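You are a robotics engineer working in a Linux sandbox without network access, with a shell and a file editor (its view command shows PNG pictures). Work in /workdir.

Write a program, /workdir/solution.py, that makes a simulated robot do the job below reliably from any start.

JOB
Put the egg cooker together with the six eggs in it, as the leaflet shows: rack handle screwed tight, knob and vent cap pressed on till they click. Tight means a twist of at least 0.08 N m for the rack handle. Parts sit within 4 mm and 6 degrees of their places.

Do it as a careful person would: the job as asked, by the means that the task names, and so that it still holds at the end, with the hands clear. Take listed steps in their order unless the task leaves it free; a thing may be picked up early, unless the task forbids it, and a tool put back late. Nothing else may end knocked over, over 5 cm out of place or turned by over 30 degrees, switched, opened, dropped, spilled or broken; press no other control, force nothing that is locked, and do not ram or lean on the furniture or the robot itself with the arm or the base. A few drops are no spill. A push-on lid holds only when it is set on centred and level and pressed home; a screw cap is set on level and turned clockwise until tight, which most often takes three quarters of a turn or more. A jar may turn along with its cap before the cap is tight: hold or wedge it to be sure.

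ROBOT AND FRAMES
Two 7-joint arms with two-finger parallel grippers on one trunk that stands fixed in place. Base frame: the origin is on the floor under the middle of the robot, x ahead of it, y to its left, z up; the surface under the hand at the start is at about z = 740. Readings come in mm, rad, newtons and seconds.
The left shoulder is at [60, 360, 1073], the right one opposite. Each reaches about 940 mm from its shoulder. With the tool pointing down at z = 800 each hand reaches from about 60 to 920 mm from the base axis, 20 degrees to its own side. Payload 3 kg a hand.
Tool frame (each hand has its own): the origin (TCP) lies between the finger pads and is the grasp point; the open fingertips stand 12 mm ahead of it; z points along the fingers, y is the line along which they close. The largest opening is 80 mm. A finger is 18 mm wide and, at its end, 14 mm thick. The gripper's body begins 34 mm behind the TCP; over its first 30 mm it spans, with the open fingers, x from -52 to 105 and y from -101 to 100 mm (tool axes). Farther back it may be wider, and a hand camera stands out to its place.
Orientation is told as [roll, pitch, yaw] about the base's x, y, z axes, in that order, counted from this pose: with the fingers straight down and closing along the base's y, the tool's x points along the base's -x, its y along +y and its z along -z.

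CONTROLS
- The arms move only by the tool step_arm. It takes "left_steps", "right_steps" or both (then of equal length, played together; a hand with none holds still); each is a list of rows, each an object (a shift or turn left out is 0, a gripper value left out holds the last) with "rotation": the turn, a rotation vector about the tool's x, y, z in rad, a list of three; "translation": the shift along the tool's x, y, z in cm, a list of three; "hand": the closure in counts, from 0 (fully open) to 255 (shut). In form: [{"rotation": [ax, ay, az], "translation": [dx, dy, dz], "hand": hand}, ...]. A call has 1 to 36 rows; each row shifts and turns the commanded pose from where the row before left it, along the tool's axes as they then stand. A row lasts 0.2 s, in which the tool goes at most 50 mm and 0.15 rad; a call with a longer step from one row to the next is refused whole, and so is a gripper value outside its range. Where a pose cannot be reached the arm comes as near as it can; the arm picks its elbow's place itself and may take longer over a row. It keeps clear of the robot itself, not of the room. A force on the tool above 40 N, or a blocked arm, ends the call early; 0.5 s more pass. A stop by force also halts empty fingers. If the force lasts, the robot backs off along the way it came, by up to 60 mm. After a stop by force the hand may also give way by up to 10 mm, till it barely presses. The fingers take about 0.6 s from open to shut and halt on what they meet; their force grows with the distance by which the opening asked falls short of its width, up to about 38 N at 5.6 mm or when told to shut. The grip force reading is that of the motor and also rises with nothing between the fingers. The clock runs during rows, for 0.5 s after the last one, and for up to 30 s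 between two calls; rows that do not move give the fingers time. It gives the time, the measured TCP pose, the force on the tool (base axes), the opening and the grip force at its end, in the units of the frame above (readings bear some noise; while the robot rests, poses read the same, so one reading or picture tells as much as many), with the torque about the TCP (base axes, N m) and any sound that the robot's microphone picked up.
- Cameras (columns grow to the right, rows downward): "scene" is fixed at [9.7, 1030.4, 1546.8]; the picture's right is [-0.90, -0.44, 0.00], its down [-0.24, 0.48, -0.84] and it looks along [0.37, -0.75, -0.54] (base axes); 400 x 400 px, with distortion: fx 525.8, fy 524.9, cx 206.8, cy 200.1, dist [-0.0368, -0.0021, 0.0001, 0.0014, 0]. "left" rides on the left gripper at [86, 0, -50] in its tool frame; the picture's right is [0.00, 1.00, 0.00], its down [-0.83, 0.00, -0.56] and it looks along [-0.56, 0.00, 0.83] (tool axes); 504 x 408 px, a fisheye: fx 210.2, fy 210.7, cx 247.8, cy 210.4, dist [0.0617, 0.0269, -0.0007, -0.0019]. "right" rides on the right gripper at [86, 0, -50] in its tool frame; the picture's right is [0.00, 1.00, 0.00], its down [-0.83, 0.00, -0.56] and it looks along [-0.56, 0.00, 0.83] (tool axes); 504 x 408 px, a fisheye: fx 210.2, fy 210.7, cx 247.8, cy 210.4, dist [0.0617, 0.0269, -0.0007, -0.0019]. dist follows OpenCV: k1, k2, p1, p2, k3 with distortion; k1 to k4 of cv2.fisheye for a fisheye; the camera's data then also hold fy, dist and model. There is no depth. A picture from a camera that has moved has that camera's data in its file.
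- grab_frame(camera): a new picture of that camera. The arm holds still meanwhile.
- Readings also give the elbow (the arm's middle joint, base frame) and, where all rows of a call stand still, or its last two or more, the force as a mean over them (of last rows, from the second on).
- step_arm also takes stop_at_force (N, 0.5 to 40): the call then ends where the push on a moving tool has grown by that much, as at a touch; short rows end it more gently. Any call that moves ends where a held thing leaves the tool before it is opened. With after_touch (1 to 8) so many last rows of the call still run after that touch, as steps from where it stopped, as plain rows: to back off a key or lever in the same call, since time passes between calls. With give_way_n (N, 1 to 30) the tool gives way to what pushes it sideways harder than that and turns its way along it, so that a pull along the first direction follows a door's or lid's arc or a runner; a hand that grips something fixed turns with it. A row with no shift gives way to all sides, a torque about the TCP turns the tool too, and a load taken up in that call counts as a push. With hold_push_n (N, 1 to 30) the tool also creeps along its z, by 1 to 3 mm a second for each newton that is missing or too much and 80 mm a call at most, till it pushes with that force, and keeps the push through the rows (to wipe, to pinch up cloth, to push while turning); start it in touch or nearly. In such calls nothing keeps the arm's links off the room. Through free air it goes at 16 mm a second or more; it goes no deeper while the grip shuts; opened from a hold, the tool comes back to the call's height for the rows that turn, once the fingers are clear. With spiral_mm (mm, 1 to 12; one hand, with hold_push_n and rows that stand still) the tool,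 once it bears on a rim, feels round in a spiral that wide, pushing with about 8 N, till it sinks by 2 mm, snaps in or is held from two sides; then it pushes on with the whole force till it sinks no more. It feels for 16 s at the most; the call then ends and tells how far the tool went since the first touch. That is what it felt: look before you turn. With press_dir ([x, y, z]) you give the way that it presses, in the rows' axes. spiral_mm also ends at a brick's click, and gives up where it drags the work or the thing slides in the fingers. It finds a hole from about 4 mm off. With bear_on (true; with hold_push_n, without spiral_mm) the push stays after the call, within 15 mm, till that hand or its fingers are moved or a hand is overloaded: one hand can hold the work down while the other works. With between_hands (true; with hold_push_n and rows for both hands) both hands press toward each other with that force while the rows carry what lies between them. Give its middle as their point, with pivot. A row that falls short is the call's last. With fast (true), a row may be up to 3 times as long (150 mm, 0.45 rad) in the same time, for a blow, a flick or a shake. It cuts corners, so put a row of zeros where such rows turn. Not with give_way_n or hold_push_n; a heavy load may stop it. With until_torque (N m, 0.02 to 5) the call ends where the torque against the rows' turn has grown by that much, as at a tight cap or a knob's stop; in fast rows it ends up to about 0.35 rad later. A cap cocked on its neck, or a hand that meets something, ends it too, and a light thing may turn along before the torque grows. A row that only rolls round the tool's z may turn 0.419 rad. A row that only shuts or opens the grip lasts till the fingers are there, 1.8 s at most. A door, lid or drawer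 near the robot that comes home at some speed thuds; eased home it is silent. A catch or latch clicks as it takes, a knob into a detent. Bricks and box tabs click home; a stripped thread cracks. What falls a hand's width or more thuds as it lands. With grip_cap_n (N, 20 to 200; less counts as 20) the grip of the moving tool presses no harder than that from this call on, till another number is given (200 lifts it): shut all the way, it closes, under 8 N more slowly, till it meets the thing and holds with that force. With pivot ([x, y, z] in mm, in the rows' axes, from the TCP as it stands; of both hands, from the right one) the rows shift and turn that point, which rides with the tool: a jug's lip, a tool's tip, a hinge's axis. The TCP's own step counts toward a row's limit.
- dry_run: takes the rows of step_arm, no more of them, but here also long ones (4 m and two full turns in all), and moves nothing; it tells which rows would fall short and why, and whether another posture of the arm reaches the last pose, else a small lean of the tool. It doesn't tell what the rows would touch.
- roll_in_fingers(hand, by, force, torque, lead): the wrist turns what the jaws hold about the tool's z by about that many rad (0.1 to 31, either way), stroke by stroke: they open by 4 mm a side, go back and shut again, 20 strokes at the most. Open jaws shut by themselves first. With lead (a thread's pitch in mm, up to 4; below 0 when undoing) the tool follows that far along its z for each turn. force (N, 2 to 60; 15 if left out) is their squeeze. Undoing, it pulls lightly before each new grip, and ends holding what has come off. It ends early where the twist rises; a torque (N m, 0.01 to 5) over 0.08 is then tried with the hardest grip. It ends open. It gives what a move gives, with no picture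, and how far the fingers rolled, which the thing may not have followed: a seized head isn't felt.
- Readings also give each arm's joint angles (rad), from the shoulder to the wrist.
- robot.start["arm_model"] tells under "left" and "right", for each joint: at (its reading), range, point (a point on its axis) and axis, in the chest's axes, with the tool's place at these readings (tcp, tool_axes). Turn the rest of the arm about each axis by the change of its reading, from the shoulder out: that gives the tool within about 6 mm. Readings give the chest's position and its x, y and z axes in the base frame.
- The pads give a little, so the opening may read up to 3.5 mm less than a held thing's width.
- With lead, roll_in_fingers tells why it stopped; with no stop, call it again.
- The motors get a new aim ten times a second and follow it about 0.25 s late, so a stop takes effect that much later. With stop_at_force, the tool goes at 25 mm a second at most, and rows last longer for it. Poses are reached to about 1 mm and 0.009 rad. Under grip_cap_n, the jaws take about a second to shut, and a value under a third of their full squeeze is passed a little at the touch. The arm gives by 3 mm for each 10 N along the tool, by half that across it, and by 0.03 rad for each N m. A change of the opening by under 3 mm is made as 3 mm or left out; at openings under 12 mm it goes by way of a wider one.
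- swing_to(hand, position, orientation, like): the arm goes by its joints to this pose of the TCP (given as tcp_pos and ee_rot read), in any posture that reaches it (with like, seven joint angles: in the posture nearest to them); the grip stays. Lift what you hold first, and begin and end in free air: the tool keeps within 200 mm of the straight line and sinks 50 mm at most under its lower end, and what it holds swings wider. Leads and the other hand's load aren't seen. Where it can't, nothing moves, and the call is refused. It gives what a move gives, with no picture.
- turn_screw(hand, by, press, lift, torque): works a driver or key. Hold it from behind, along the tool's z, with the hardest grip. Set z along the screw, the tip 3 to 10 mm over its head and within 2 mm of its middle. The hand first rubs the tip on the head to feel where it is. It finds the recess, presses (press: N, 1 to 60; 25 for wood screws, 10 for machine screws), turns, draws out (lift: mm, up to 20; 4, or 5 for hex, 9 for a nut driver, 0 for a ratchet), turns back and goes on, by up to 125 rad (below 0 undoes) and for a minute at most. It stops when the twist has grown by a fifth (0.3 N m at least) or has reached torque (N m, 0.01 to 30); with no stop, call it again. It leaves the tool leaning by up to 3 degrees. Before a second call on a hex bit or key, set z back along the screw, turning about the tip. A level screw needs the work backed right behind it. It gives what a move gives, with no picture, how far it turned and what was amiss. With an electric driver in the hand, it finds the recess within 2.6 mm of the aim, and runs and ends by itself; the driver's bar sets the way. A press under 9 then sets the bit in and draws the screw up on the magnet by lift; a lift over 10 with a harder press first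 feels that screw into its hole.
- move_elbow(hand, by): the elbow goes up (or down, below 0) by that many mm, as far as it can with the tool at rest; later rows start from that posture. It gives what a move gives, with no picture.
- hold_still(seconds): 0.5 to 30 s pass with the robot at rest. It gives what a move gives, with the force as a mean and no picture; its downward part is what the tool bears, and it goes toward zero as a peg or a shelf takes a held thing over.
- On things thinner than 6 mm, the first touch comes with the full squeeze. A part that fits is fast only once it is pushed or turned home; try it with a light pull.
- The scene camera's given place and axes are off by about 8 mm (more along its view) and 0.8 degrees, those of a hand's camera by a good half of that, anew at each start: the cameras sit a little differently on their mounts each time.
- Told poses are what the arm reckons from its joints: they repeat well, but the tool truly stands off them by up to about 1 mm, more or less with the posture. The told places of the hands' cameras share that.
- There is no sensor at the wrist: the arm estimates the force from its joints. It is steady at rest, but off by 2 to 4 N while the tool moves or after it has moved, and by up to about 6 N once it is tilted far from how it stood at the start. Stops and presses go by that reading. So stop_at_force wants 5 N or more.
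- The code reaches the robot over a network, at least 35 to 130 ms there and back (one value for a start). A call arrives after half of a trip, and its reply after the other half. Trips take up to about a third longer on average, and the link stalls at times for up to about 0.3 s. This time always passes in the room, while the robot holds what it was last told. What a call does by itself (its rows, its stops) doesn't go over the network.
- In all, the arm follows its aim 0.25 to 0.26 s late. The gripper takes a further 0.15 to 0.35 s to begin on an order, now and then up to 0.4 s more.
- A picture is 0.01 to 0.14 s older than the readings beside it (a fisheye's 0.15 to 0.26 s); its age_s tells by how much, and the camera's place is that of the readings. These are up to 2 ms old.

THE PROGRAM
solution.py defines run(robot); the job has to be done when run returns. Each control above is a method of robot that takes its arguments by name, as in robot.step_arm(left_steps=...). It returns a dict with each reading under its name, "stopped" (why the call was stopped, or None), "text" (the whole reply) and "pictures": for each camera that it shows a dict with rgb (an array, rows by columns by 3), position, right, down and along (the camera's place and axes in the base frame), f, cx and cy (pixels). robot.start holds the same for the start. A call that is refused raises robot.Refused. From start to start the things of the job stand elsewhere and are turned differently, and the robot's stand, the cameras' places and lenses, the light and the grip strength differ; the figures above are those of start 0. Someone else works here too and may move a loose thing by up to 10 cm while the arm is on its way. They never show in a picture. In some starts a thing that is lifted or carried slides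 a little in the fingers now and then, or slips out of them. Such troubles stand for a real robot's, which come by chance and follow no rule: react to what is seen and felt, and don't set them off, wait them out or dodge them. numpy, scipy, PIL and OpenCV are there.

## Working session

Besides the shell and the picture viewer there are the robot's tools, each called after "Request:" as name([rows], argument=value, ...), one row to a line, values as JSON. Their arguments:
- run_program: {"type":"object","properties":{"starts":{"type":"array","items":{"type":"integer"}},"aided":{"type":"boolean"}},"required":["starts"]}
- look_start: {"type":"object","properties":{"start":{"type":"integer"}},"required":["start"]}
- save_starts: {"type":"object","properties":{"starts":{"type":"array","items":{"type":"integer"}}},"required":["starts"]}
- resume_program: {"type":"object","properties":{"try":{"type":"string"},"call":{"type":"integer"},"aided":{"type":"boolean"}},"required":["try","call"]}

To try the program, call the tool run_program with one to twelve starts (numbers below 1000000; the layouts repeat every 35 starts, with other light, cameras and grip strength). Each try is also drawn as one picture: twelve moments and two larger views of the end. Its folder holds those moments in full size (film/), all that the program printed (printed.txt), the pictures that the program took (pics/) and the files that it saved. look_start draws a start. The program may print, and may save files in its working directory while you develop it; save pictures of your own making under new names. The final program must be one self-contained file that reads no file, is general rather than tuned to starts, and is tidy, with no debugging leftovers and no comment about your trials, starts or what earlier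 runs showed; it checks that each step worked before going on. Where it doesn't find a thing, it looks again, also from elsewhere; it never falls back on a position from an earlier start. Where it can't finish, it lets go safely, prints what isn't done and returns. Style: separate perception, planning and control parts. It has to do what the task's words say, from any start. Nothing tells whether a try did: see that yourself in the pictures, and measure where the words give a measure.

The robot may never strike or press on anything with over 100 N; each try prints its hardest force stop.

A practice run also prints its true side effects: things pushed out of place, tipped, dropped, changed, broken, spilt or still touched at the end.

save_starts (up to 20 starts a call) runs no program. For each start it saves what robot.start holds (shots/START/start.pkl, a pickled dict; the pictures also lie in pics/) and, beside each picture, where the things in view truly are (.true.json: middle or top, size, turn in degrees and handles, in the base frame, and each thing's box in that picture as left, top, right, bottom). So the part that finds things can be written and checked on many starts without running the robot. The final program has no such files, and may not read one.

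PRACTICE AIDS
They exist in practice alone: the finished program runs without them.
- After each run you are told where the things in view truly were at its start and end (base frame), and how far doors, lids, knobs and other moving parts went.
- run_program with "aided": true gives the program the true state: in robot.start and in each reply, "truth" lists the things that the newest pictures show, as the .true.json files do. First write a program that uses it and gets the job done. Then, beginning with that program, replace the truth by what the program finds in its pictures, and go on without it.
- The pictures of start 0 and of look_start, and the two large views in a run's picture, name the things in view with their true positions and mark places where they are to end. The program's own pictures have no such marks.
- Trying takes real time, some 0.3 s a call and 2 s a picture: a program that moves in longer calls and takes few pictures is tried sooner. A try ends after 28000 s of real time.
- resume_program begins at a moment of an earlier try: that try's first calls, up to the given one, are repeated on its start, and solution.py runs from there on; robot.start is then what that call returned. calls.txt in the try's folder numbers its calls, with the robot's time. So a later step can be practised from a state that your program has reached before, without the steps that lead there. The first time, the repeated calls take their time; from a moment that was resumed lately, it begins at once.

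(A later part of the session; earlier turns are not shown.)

```bash
cd /workdir; cat src/h_job.py
```

```text
# =============================================================================
# The job
# =============================================================================

# Where the left hand's camera surveys the table from: x, y, height, yaw and pitch in degrees.
SURVEY = [(360, 340, 340, 0, 15), (660, 340, 385, -70, 15), (630, 120, 385, -10, 8),
          (520, 230, 385, -150, 10), (360, 70, 340, 40, 15)]
TIGHT = 0.15  # N m, for the rack handle
MOST_LEAN = math.radians(4.2)  # of an egg in its hole


def camera_at(place, yaw, pitch):
    """The hand's pose that puts its camera at the place."""
    R = hand_turn(yaw, pitch)
    return Pose(np.asarray(place, float) - R @ CAMERA, R)


class Load:
    """A part between the fingers."""

    def __init__(self, part, pick, hand, opening):
        self.part, self.grip, self.opening, self.origin = part, pick.grip, opening, part.pose
        self.in_hand = hand.inverse() @ part.pose
        self.in_hand.p[1] -= self.in_hand.to_world(UP * self.grip.heights[0])[1]


class Job:
    def __init__(self, robot):
        self.arms = [Arm(robot, "left"), Arm(robot, "right")]
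        self.scene = Scene()
        self.seats = leaflet_steps()
        self.strategy = Strategy(self.scene, self.seats)
        self.load = None
        self.doubts = []
        self.straightened = []

    def misgive(self, place, message, lost=None):
        """A picture that belies what is known is a trouble, unless a look after the same doubt has borne that out."""
        if not any(said == message and np.linalg.norm(place - where) < 6 for said, where in self.doubts):
            self.doubts.append((message, place))
            if lost:
                self.forget(lost)
            raise Trouble(message)

    def forget(self, part):
        """Takes it that the part has to be found anew."""
        self.scene.parts.remove(part)
        for seat in self.seats:
            if seat.part is part:
                seat.part, seat.done = None, False

    # -- getting about

    def travel(self, pose, opening=None):
        """Takes the working hand, with what it holds, over everything to the pose."""
        arm, load = self.arm, self.load
        skins = [hand_skin(arm.opening), hand_skin(opening or arm.opening), WRIST_SKIN]
        if load:
            skins.append(load.in_hand.to_world(load.part.shape.skin))
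        terrain = Terrain(self.scene.others(load and load.part))
        arm.hop(route(arm.kinematics, arm.pose, pose, np.concatenate(skins), terrain, bool(load)), pose, opening)

    def use(self, arm):
        """Makes the arm the working one; the other gets out of the way."""
        for other in sorted(self.arms, key=lambda other: other is arm):
            self.arm = other
            if other.twisted or other is not arm and other.miss(other.rest) > 20:
                self.travel(other.rest)
                if other.twisted:
                    other.untwist()

    # -- finding things

    def overview(self, shift=0):
        """Pictures of the whole table, from both hands."""
        views = []
        for arm in self.arms:
            self.use(arm)
            sign = arm.kinematics.sign
            for x, y, height, yaw, pitch in SURVEY:
                place = (x - shift, sign * (y + shift), TABLE + height)
                self.travel(camera_at(place, math.radians(sign * yaw), math.radians(pitch)), 80)
                views.append(arm.look())
        return views

    def look_closer(self, place, height=270, arm=None):
        """Two pictures of a place from above, from different sides."""
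        def effort(arm):
            return abs(np.linalg.norm((place - arm.kinematics.shoulder)[:2]) - 450) - 100 * (arm is self.arm)

        self.use(arm or min(self.arms, key=effort))
        kinematics, views = self.arm.kinematics, []
        terrain = Terrain(self.scene.parts)
        for side in (-0.8, 0.8):
            yaw = kinematics.bearing(place) + side
            for back in range(80, 320, 30):
                pose = camera_at(place * (1, 1, 0) + UP * (TABLE + height) - about_z(yaw)[:, 0] * back, yaw, 0.1)
                pose = pose.raised(max(0, 25 + terrain.lack(pose.to_world(hand_skin(80)))))
                if kinematics.reach(pose) is not None:
                    self.travel(pose, 80)
                    views.append(self.arm.look())
                    break
        return views

    def find_missing(self, views, fallen):
        """Adds missing parts that the pictures show, with a closer look where they leave a doubt."""
        hints = self.scene.complete(views, SURE, fallen)
        for hint in hints:
            views += self.look_closer(hint)
        if hints:
            self.scene.complete(views, LIKELY, fallen)

    def survey(self):
        """Finds all parts, and learns the cameras' mounts and where the table is free."""
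        scene, views = self.scene, []
        for shift in (0, 40):
            views += self.overview(shift)
            scene.calibrate(views)
            if scene.parts:
                scene.add_leaflet(views)
                self.find_missing(views, fallen=shift > 0)
            if not scene.missing():
                break
        if not scene.of(BASE):
            raise Trouble("the cooker's base is nowhere to be seen")
        scene.refine(views)
        cells = np.dstack(np.mgrid[:Terrain.SIZE[0]:2, :Terrain.SIZE[1]:2]) * Terrain.CELL + Terrain.CORNER
        scene.table, scene.clutter = (np.kron(mask, np.ones((2, 2), bool))
                                      for mask in map_table(views, scene.parts, cells))
        self.seats[0].part, self.seats[0].done = scene.of(BASE)[0], True

    def look_again(self, place, everywhere):
        """Brings the scene up to date round a place, and farther off if something is missing then."""
        self.arm.move(self.arm.pose.raised(max(0, TABLE + 160 - self.arm.pose.p[2])))
        for look in (lambda: self.look_closer(place), self.overview):
            views = look()
            self.scene.review(views)
            self.find_missing(views, fallen=True)
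            if not self.scene.missing() and not everywhere:
                break

    def look_over_cooker(self, height, arm=None):
        top = self.scene.stack()[-1]
        views = self.look_closer(top.middle, top.middle[2] - TABLE + height, arm)
        self.scene.follow_cooker(views)
        return views

    def sits_right(self, views, seat):
        """Measures a part in its seat; tells whether it sits right, or None if it is hidden."""
        self.scene.move(seat.part, seat.shape.alike_near(seat.goal, seat.part.pose))
        seen = self.scene.locate(views, seat.part, doubt(2, 0.05), 6)
        return seen and seat.holds(seat.part)

    def inspect(self, seats, arm=None):
        """Looks at the parts in these seats; any that two looks don't find sitting right has to be set in anew."""
        for height in (210, 170):
            views = self.look_over_cooker(height, arm)
            seats = [seat for seat in seats if self.sits_right(views, seat) is False]
            if not seats:
                return
        for seat in seats:
            self.forget(seat.part)
        raise Trouble(f"the {seats[0].shape.name} doesn't sit right")

    def inspect_loose(self, arm=None):
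        """Inspects all that only lies in its seat, and that nothing covers yet."""
        top = self.scene.stack()[-1]
        self.inspect([seat for seat in self.seats if seat.part and not seat.fastens and not seat.shape.decks
                      and seat.part.on in (top, self.seats[0].part)], arm)

    # -- taking

    def reach_for(self, part, pick):
        """Brings the open fingers round the part, with a last look just before they get there."""
        arm = self.arm
        rise = part.skin[:, 2].max() - pick.hand.to_world(hand_skin(pick.grip.wide))[:, 2].min()
        self.travel(pick.hand.raised(rise + 10), pick.grip.wide)
        views = [arm.look()]
        if not part.on:
            self.scene.tell_standing_from_lying(views, part)
        if not self.scene.locate(views, part, sliding(part.shape, 3, 0.3)):
            self.misgive(part.middle, f"the {part.shape.name} isn't where it was", lost=part)
        hand = part.shape.alike_near(part.pose, pick.part_pose) @ pick.grasp
        if np.linalg.norm(hand.p - pick.hand.p) > max(pick.clearance, 4) or hand.angle_to(pick.hand) > 0.3:
            raise Trouble(f"the {part.shape.name} has shifted")
        arm.move(hand.raised(rise + 6), 10)
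        if not arm.feel_to(hand, 5, 8):
            arm.move(arm.pose.raised(30))
            raise Trouble(f"the hand met something on its way to the {part.shape.name}")

    def take(self, part, pick):
        arm, grip = self.arm, pick.grip
        self.reach_for(part, pick)
        arm.set_opening(0, grip_cap_n=grip.force)
        if abs(arm.opening - grip.width + 1) > 3.5:
            self.open_and_rise(max(grip.wide, arm.opening + 8))
            raise Trouble(f"the fingers missed the {part.shape.name}")
        self.load = Load(part, pick, arm.pose, arm.opening)
        self.lift()

    def past_handle(self, hand):
        """The sideways shift with which a held egg gets past the head of the rack handle."""
        for handle in self.scene.of(HANDLE):
            away = (hand.p - handle.middle) * (1, 1, 0)
            if self.load.part.shape is EGG and handle.on and np.linalg.norm(away) < 80:
                return 6 * unit(away)
        return np.zeros(3)

    def lift(self):
        pose = self.arm.pose
        self.check_hold(self.arm.move(pose.raised(15).shifted(self.past_handle(pose)), 5))

    def check_hold(self, in_doubt=False):
        """Makes sure that the part is still between the fingers; they shut again if it may have slid."""
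        arm, load = self.arm, self.load
        if in_doubt or arm.opening < load.opening - 3:
            arm.set_opening(0)
            load.opening = arm.opening
        if arm.opening < 8:
            self.load = None
            self.forget(load.part)
            raise Trouble(f"the {load.part.shape.name} slipped out of the fingers")

    # -- setting down

    def carry(self, pose):
        """Takes the held part to the hand's pose, and sees how it lies in the fingers then; gives the picture."""
        arm, load = self.arm, self.load
        if np.linalg.norm((pose.p - arm.pose.p)[:2]) < 12 and pose.angle_to(arm.pose) < 0.35:
            self.check_hold(arm.move(pose, 10))
        else:
            self.travel(pose)
            self.check_hold()
        view = arm.look()
        load.part.pose = view.hand @ load.in_hand
        self.scene.locate_held(view, load.part)
        load.in_hand = view.hand.inverse() @ load.part.pose
        return view

    def aim(self, place, seat=None):
        """Holds the part just over the place, looks, and tells the hand's pose that sets it down there."""
        arm, load, part = self.arm, self.load, self.load.part
        entry = seat.entry if seat else 0
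        for _ in range(2):
            view = self.carry(place.hand.raised(entry + 25).shifted(self.past_handle(place.hand)))
            if seat and self.scene.locate([view], seat.on.part, sliding(seat.on.shape, 1.5, 0.5), 5) is False:
                self.misgive(seat.goal.p, f"the {seat.on.shape.name} isn't where it was")
            goal = seat.goal if seat else place.part_pose
            planned = part.shape.alike_near(goal, place.part_pose) @ place.grasp
            hand = part.shape.alike_near(goal, part.pose) @ load.in_hand.inverse()
            if np.linalg.norm(hand.p - planned.p) < max(4, place.clearance - 2) and hand.angle_to(planned) < 0.1:
                break
            planner = Planner(part, self.scene.others(part), self.scene.clutter)
            _, place = planner.best(arm.kinematics, planner.places(load.in_hand.inverse(), load.grip, goal), hand)
            log('  replanned', place and place.clearance)  #DEV
            if place is None:
                raise Trouble(f"the {part.shape.name} can't be set down as it lies in the fingers")
            hand = place.hand
        self.check_hold(arm.move(hand.raised(entry + 6), 10))
        return hand

    def open_and_rise(self, opening):
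        self.arm.set_opening(min(opening, 80))
        self.arm.move(self.arm.pose.raised(20), 5)
        self.arm.move(self.arm.pose.raised(25))

    def let_go(self):
        """Opens the fingers, rises and gives a picture from there."""
        load, self.load = self.load, None
        load.part.pose = self.arm.pose @ load.in_hand
        self.open_and_rise(load.grip.loose)
        return self.arm.look()

    def set_aside(self, place):
        """Sets the held part down out of the cooker."""
        part = self.load.part
        height = self.arm.touch_down(self.aim(place))
        log('  touch', round(height, 1))  #DEV
        self.check_hold()
        view = self.let_go()
        part.pose = part.shape.settled(part.pose, min(part.floor, Part(part.shape, place.part_pose).floor))
        if self.scene.locate([view], part, sliding(part.shape, 3, 0.3)) is False:
            self.forget(part)
            raise Trouble(f"the {part.shape.name} didn't stay where it was set down")

    def thread(self, seat, place):
        """Brings the held handle onto its stud; it isn't lifted again, as it may have caught in the thread."""
        arm = self.arm
        hand = self.aim(place, seat)
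        first = arm.touch_down(hand)
        for spiral in (4, 7):
            arm.press(8, spiral)
            log('  threaded', round(first, 1), (arm.pose.p - hand.p).round(1))  #DEV
            if arm.height_over(hand) < max(first - 3.5, 6):
                break
        self.check_hold()
        return False

    def insert(self, seat, place):
        """Brings the held part into its seat; tells whether it clicked."""
        arm = self.arm
        for attempt in range(3):
            hand = self.aim(place, seat)
            height, clicked = arm.touch_down(hand), False
            log('  touch', round(height, 1))  #DEV
            if seat.press or attempt and height > seat.entry / 2:
                clicked = arm.press(seat.press or 8, spiral=3 + attempt)
                log('  pressed', clicked, (arm.pose.p - hand.p).round(1))  #DEV
            self.check_hold()
            if clicked or arm.height_over(hand) < seat.entry / 2:
                return clicked or seat.press > 0 and arm.press(30)
            self.lift()
        raise Trouble(f"the {seat.shape.name} doesn't go into its seat")

    def fill(self, seat, place):
        part = self.load.part
        clicked = (self.thread if seat.shape is HANDLE else self.insert)(seat, place)
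        view = self.let_go()
        seen = self.scene.locate([view], part, doubt(1.5, 0.04), 0)
        log('SEATED', seat.shape.name, seen, seat.goal.to_local(part.middle).round(1) - part.shape.middle, round(np.degrees((seat.goal.inverse() @ part.pose).tilt), 1), 'q3', self.arm.joints[2])  #DEV
        seat.part, part.on = part, seat.on.part
        if seat.shape is EGG and seen and self.leans(seat, view):
            seat.part = part.on = None
            return
        if not clicked and not (seen and seat.holds(part)):
            self.inspect([seat], self.arm)
        seat.done = clicked or not seat.fastens

    def leans(self, seat, view):
        """Measures an egg in its hole from two sides; tells whether it leans so that it is best set in anew."""
        arm, egg, rack = self.arm, seat.part, seat.on.part
        terrain = Terrain(self.scene.parts)
        sides = (view.hand.turned(about_z(angle), egg.middle) for angle in (-1.5, 1.5))
        sides = (pose.raised(max(0, terrain.lack(pose.to_world(hand_skin(80)), 9))) for pose in sides)
        sides = [pose for pose in sides if arm.kinematics.reach(pose) is not None]
        views = [view]
        if sides:
            self.travel(max(sides, key=lambda pose: np.linalg.norm(pose.to_world(CAMERA) - rack.middle)), 80)
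            views.append(arm.look())
        lean = np.zeros(3)
        for view in views:
            self.scene.locate([view], rack, sliding(RACK, 1.5, 0.5), 0)
            lean += self.scene.lean_across(view, egg, seat.goal)
        log('LEAN', round(np.degrees(np.linalg.norm(lean)), 1))  #DEV
        if np.linalg.norm(lean) < MOST_LEAN or self.straightened.count(egg) >= 3:
            return False
        self.straightened.append(egg)
        egg.pose = seat.goal.turned(turn(lean), seat.goal.to_world(EGG.middle - UP * EGG_ROCKS))
        planner = Planner(egg, self.scene.others(egg), None)
        return planner.transfer(dict.fromkeys(self.arms, 0), seat.goal) is not None

    # -- making fast

    def over_axis(self, part, height):
        """The hand's pose with the fingers straight down on the part's axis, and the wrist in mid range."""
        kinematics = self.arm.kinematics
        return Pose(part.pose.to_world(UP * height),
                    hand_turn(kinematics.bearing(part.pose.p) - kinematics.sign * math.pi / 4))

    def push_home(self, seat):
        """Presses a part that hasn't clicked yet from above, with shut fingers."""
        arm, part = self.arm, seat.part
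        hand = self.over_axis(part, part.shape.height + 12)
        self.travel(hand.raised(10), 1)
        arm.touch_down(hand)
        clicked = arm.press(30)
        sunk = arm.height_over(self.over_axis(Part(seat.shape, seat.goal), part.shape.height + 12)) < 1.5
        arm.move(arm.pose.raised(30))
        if not clicked and not sunk:
            raise Trouble(f"the {part.shape.name} doesn't click home")

    def screw(self, seat):
        """Turns the handle till it is tight; one that binds at once is eased and turned on anew."""
        arm, part = self.arm, seat.part
        self.scene.move(part, seat.goal.raised(3))
        self.reach_for(part, Stop(self.over_axis(part, 37), part.pose, GRIPS[HANDLE], 6))
        rolled, tight = arm.roll(50, TIGHT)
        log('  roll', rolled, tight, arm.pose.p, arm.reply.get('heard'))  #DEV
        if tight and rolled < 8:
            arm.roll(-rolled - 2, 2 * TIGHT)
            rolled, tight = arm.roll(50, TIGHT)
        self.open_and_rise(GRIPS[HANDLE].wide)
        if not tight:
            self.forget(part)
            raise Trouble("the rack handle doesn't get tight")
        views = [arm.look()]
        self.scene.follow_cooker(views)
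        if not self.sits_right(views, seat):
            self.misgive(seat.goal.p, "the rack handle doesn't look screwed home")

    # -- the order of work

    def step(self):
        """Does the next thing that is to be done."""
        for seat in self.seats:
            if seat.part and not seat.done:
                (self.screw if seat.shape is HANDLE else self.push_home)(seat)
                seat.done = True
                return
        move = self.strategy.next_move({arm: 1.0 * (arm is self.arm) for arm in self.arms})
        if move is None:
            raise Trouble(f"there is no way to go on with the {self.undone()[0]}")
        log('plan', move.part.shape.name, 'seat' if move.seat else 'SHIFT', move.arm.side, round(move.merit, 1), [(s.clearance, s.hand.p.round(), round(np.degrees(np.arccos(np.clip(-s.hand.axis[2],-1,1)))), round(np.degrees(move.arm.kinematics.split(s.hand)[1]))) for s in (move.pick, move.place)])  #DEV
        if move.seat and move.seat.shape.decks:
            self.inspect_loose(move.arm)
        self.use(move.arm)
        self.take(move.part, move.pick)
        if move.seat:
            self.fill(move.seat, move.place)
        else:
            self.set_aside(move.place)

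    def undone(self):
        return [seat.shape.name for seat in self.seats if not seat.done]

    def put_back(self):
        """Frees the hand: what it still holds goes back to where it came from, or failing that straight down."""
        arm, load = self.arm, self.load
        if not load:
            return
        self.check_hold(in_doubt=True)
        origin, load.origin = load.origin, None
        if origin:
            self.set_aside(Stop(origin @ load.in_hand.inverse(), origin, load.grip, 0))
        else:
            arm.feel_to(arm.pose.raised(TABLE - arm.pose.p[2]), 2, 5)
            self.let_go()
            self.forget(load.part)

    def work(self):
        """Goes through the steps; after a trouble it frees the hand, looks again and goes on."""
        self.survey()
        fewest, setbacks, unsure = len(self.seats), 0, None
        while True:
            try:
                if unsure is not None:
                    self.put_back()
                    self.look_again(unsure, everywhere=setbacks % 4 == 0)
                    unsure = None
                while self.undone():
                    self.step()
                self.inspect_loose()
                return
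            except Trouble as trouble:
                log('TROUBLE', trouble)  #DEV
                setbacks = 1 if len(self.undone()) < fewest else setbacks + 1
                fewest = min(fewest, len(self.undone()))
                unsure = self.arm.pose.p if unsure is None else unsure
                if setbacks % 4 == 0:
                    self.strategy.shifted.clear()
                if setbacks > 10:
                    raise

    def withdraw(self):
        """Sets down what is still held and takes both hands out of the way."""
        for action in (self.put_back, self.put_back, lambda: self.use(None)):
            try:
                action()
            except Trouble as trouble:
                print(f"While withdrawing: {trouble}.")


def run(robot):
    job = Job(robot)
    try:
        job.work()
    except Trouble as trouble:
        print(f"Stopped: {trouble}. Not in place: {', '.join(dict.fromkeys(job.undone()))}.")
    job.withdraw()
```

```bash
cd /workdir; cat src/d_see.py src/d_see2.py
```

```text
# =============================================================================
# Perception
# =============================================================================

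class Mount:
    """How a hand's camera truly sits, as a correction in the hand's axes."""

    def __init__(self):
        self.error = np.zeros(6)
        self.table_tint = np.zeros(3, np.float32)  # the table top's colour, as this camera renders it


class View:
    """One picture of a hand's fisheye camera, with the hand's pose and opening."""

    def __init__(self, picture, hand, opening, mount):
        self.hand, self.opening, self.mount = hand, opening, mount
        self.image = cv2.GaussianBlur(picture["rgb"].astype(np.float32), (0, 0), 0.7)
        u, _, vt = np.linalg.svd(np.array([picture["right"], picture["down"], picture["along"]], float).T)
        self.told = Pose(picture["position"], u @ vt)
        self.focal = np.array([picture["f"], picture.get("fy", picture["f"])])
        self.centre = np.array([picture["cx"], picture["cy"]])
        self.lens = np.array(picture["dist"], float)
        self.error = np.zeros(6)  # what this posture adds to the mount's error
        self.doubt = doubt(0.7, 0.0015)  # and how much that may be
        self.clear = self._clear_pixels()

    def of_hand(self):
        """The same picture in the tool's axes, for looking at the hand itself."""
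        view = copy.copy(self)
        view.hand, view.told = Pose(), self.hand.inverse() @ self.told
        view.error, view.doubt, view.clear = np.zeros(6), doubt(0, 0), np.ones_like(self.clear)
        return view

    @property
    def camera(self):
        shift, tilt = self.mount.error.reshape(2, 3) @ self.hand.R.T + self.error.reshape(2, 3)
        return Pose(self.told.p + shift, turn(tilt) @ self.told.R)

    def faces(self, part):
        """Whether some of the part may be in the field of view, and near enough to be measured."""
        offset = self.told.to_local(part.middle)
        return np.linalg.norm(offset) < 480 + part.shape.reach and offset[2] > -0.3 * part.shape.reach

    def project(self, points):
        q = self.camera.to_local(points)
        r = np.hypot(q[..., 0], q[..., 1]) + 1e-9
        angle = np.minimum(np.arctan2(r, q[..., 2]), 1.5)
        a2, k = angle * angle, self.lens
        bent = angle * (1 + a2 * (k[0] + a2 * (k[1] + a2 * (k[2] + a2 * k[3]))))
        return q[..., :2] * (bent / r)[..., None] * self.focal + self.centre

    def _clear_pixels(self):
        """Pixels inside the lens's circle that the hand itself doesn't cover."""
        rows, columns = np.indices(self.image.shape[:2])
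        clear = (np.hypot(columns - self.centre[0], rows - self.centre[1]) < 1.18 * self.focal[0]).astype(np.uint8)
        for solid in finger_solids(self.opening):
            pixels = self.project(self.hand.to_world(solid.surface(8.0)))
            cv2.fillConvexPoly(clear, cv2.convexHull(np.round(pixels).astype(np.int32)), 0)
        palm = self.project(self.hand.to_world([(PALM.half[0], y, PALM.z1) for y in range(-100, 101, 10)]))
        clear[rows > np.interp(columns, *palm.T) - 8] = 0
        return cv2.erode(clear, np.ones((7, 7), np.uint8), borderValue=0).astype(np.float32)

    def sample(self, pixels, image=None):
        image = self.image if image is None else image
        flat = np.asarray(pixels, np.float32).reshape(-1, 2)
        padded = np.zeros((-(-max(len(flat), 1) // 1024) * 1024, 2), np.float32)
        padded[:len(flat)] = flat
        values = cv2.remap(image, padded.reshape(-1, 1024, 2), None, cv2.INTER_LINEAR)
        return values.reshape(len(padded), -1)[:len(flat)].reshape(np.shape(pixels)[:-1] + image.shape[2:])

    def tints(self, points):
        """Logarithms of red over green, blue over green and brightness, against the table top's."""
        logs = np.log(self.sample(self.project(points)) + 12)
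        return logs @ np.array([[1, 0, 1 / 3], [-1, -1, 1 / 3], [0, 1, 1 / 3]], np.float32) - self.mount.table_tint

    def sees(self, points, parts=()):
        """Which points are in the picture and hidden neither by the hand nor by the parts."""
        seen = self.sample(self.project(points), self.clear) > 0.99
        eye = self.camera.p
        for part in parts:
            rays = unit(eye - points)
            along = np.einsum("ij,ij->i", part.middle - points, rays)
            miss = np.linalg.norm(points + np.maximum(along, 0)[:, None] * rays - part.middle, axis=1)
            index = np.flatnonzero(seen & (miss < part.shape.reach))
            gone = np.maximum(2.0, along[index] - part.shape.reach)
            end = np.minimum(along[index] + part.shape.reach, np.linalg.norm(eye - points[index], axis=1))
            while len(index):
                gap = part.shape.distance(part.pose.to_local(points[index] + gone[:, None] * rays[index]))
                seen[index[gap < -0.6]] = False
                gone = gone + np.maximum(gap, 2.0)
                going = (gap >= -0.6) & (gone < end)
                index, gone, end = index[going], gone[going], end[going]
        return seen


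class EdgeMatch:
    """A part's edges in one view, each paired with the picture's nearest fitting edge."""

    def __init__(self, view, part, others, span):
        self.view, self.part = view, part
        pose = part.pose
        local, tangents, normals, cues = part.shape.edges(pose.to_local(view.camera.p))
        self.index = np.flatnonzero(view.sees(pose.to_world(local), [part, *others])) if len(local) else []
        self.local, self.count = local[self.index], len(self.index)
        if not self.count:
            return
        points = pose.to_world(self.local)
        pixels = view.project(points)
        slopes = np.stack([view.project(points + 0.1 * e) - pixels for e in np.eye(3)], -1) / 0.1
        along = np.einsum("nij,nj->ni", slopes, tangents[self.index] @ pose.R.T)
        outward = np.einsum("nij,nj->ni", slopes, normals[self.index] @ pose.R.T)
        self.across = unit(along)[:, ::-1] * (1, -1)
        self.across *= np.where(np.sum(self.across * outward, 1) < 0, -1, 1)[:, None]
        self.slope = np.einsum("ni,nij->nj", self.across, slopes)
        self.pixels, self.slopes, self.cues = pixels, slopes, cues[self.index]
        offset, self.strength = self._search(pixels, unit(along), self.cues, span)
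        self.found = pixels + offset[:, None] * self.across
        # Points closer together than the picture can resolve count for less.
        self.share = np.clip(np.linalg.norm(along, axis=1) * 3.5 / 4, 0.15, 1)

    def _search(self, pixels, along, cues, span):
        offsets = np.arange(-math.ceil(2 * span) - 3, math.ceil(2 * span) + 4) / 2
        line = pixels[:, None] + offsets[:, None] * self.across[:, None]
        colours = sum(self.view.sample(line + k * along[:, None]) for k in (-1.0, 0.0, 1.0)) / 3
        inner, outer = colours[:, :-4], colours[:, 4:]
        step = np.linalg.norm(inner - outer, axis=2)
        ratio = np.log((inner + 12) / (outer + 12))
        cued = np.where(cues.any(1)[:, None], np.einsum("nsc,nc->ns", ratio, cues), np.linalg.norm(ratio, axis=2))
        peak = (step[:, 1:-1] >= step[:, :-2]) & (step[:, 1:-1] >= step[:, 2:])
        strength = np.where(peak, np.clip(cued[:, 1:-1], 0, None), 0)
        best = np.argmax(np.sqrt(strength) * np.exp(-0.5 * (offsets[3:-3] / span) ** 2), axis=1)
        rows = np.arange(len(best))
        before, at, after = (step[rows, best + k] for k in range(3))
        fine = np.clip(0.25 * (before - after) / np.minimum(before - 2 * at + after, -1e-6), -0.25, 0.25)
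        strength = strength[rows, best]
        strength[self.view.sample(line[rows, best + 3], self.view.clear) < 0.99] = 0
        return offsets[3:-3][best] + fine, strength

    def votes(self, shifts):
        """How much edge the picture shows along the part's edges, for each of several shifts of the part."""
        pixels = self.pixels + np.einsum("nij,sj->sni", self.slopes, shifts)
        inner, outer = (self.view.sample(pixels + k * self.across) for k in (-1, 1))
        ratio = np.log((inner + 12) / (outer + 12))
        cued = np.where(self.cues.any(1), np.sum(ratio * self.cues, 2), np.linalg.norm(ratio, axis=2)).clip(0)
        return cued / (cued + 0.1) * (self.view.sample(pixels, self.view.clear) > 0.99) @ self.share

    def misses(self):
        """How far each found edge lies from the part's edge, in pixels."""
        return np.sum((self.found - self.view.project(self.part.pose.to_world(self.local))) * self.across, 1)

    def weights(self, tolerance):
        trust = np.clip((self.strength - 0.03) / 0.12, 0, 1)
        return self.share * trust / (1 + (self.misses() / tolerance) ** 2) ** 2

    def motion_slopes(self, pivot):
        """Change of the edges' pixel places with a shift of the part and a turn about pivot."""
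        return np.hstack([self.slope, np.cross(self.part.pose.to_world(self.local) - pivot, self.slope)])


def fit(views, parts, doubts, others=(), spans=(5, 3, 2), calibrate=False):
    """Shifts and turns the parts till their edges lie on the pictures' edges.

    A doubt is a 6 x 6 matrix whose columns are the shifts and turns that a part may plausibly be off by.
    With calibrate, the cameras' mounts are corrected as well.
    """
    mounts = list({id(view.mount): view.mount for view in views}.values()) if calibrate else []
    size = 6 * (len(parts) + len(mounts) + calibrate * len(views))
    taken = np.zeros(size)
    for span in spans:
        matches = [(i, j, EdgeMatch(view, part, [o for o in (*parts, *others) if o is not part], span))
                   for i, view in enumerate(views) for j, part in enumerate(parts) if view.faces(part)]
        for tolerance in (span, span / 2):
            normal, pull = np.eye(size), -taken
            for i, j, match in matches:
                if match.count < 4:
                    continue
                blocks, slopes = [j], [match.motion_slopes(parts[j].middle) @ doubts[j]]
                if calibrate:
                    view = views[i]
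                    moved = -match.motion_slopes(view.camera.p)
                    blocks += [len(parts) + mounts.index(view.mount), len(parts) + len(mounts) + i]
                    slopes += [moved @ doubt(*MOUNT_DOUBT, axes=view.hand.R), moved @ view.doubt]
                index = (6 * np.array(blocks)[:, None] + np.arange(6)).ravel()
                slopes, weights = np.hstack(slopes), match.weights(tolerance) / 0.7 ** 2
                normal[np.ix_(index, index)] += slopes.T @ (slopes * weights[:, None])
                pull[index] += slopes.T @ (weights * match.misses())
            step = np.linalg.solve(normal, pull)
            taken += step
            steps = iter(step.reshape(-1, 6))
            for part, matrix in zip(parts, doubts):
                change = matrix @ next(steps)
                part.pose = part.pose.turned(turn(change[3:]), part.middle).shifted(change[:3])
            for mount in mounts:
                mount.error += doubt(*MOUNT_DOUBT) @ next(steps)
            for view, change in zip(views, steps):
                view.error += view.doubt @ change
    return normal


def doubt(shift, angle, axes=np.eye(3)):
    """How far a pose may be off along and about the given axes."""
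    matrix = np.zeros((6, 6))
    matrix[:3, :3], matrix[3:, 3:] = axes * shift, axes * angle
    return matrix


MOUNT_DOUBT = 5.0, 0.007
```

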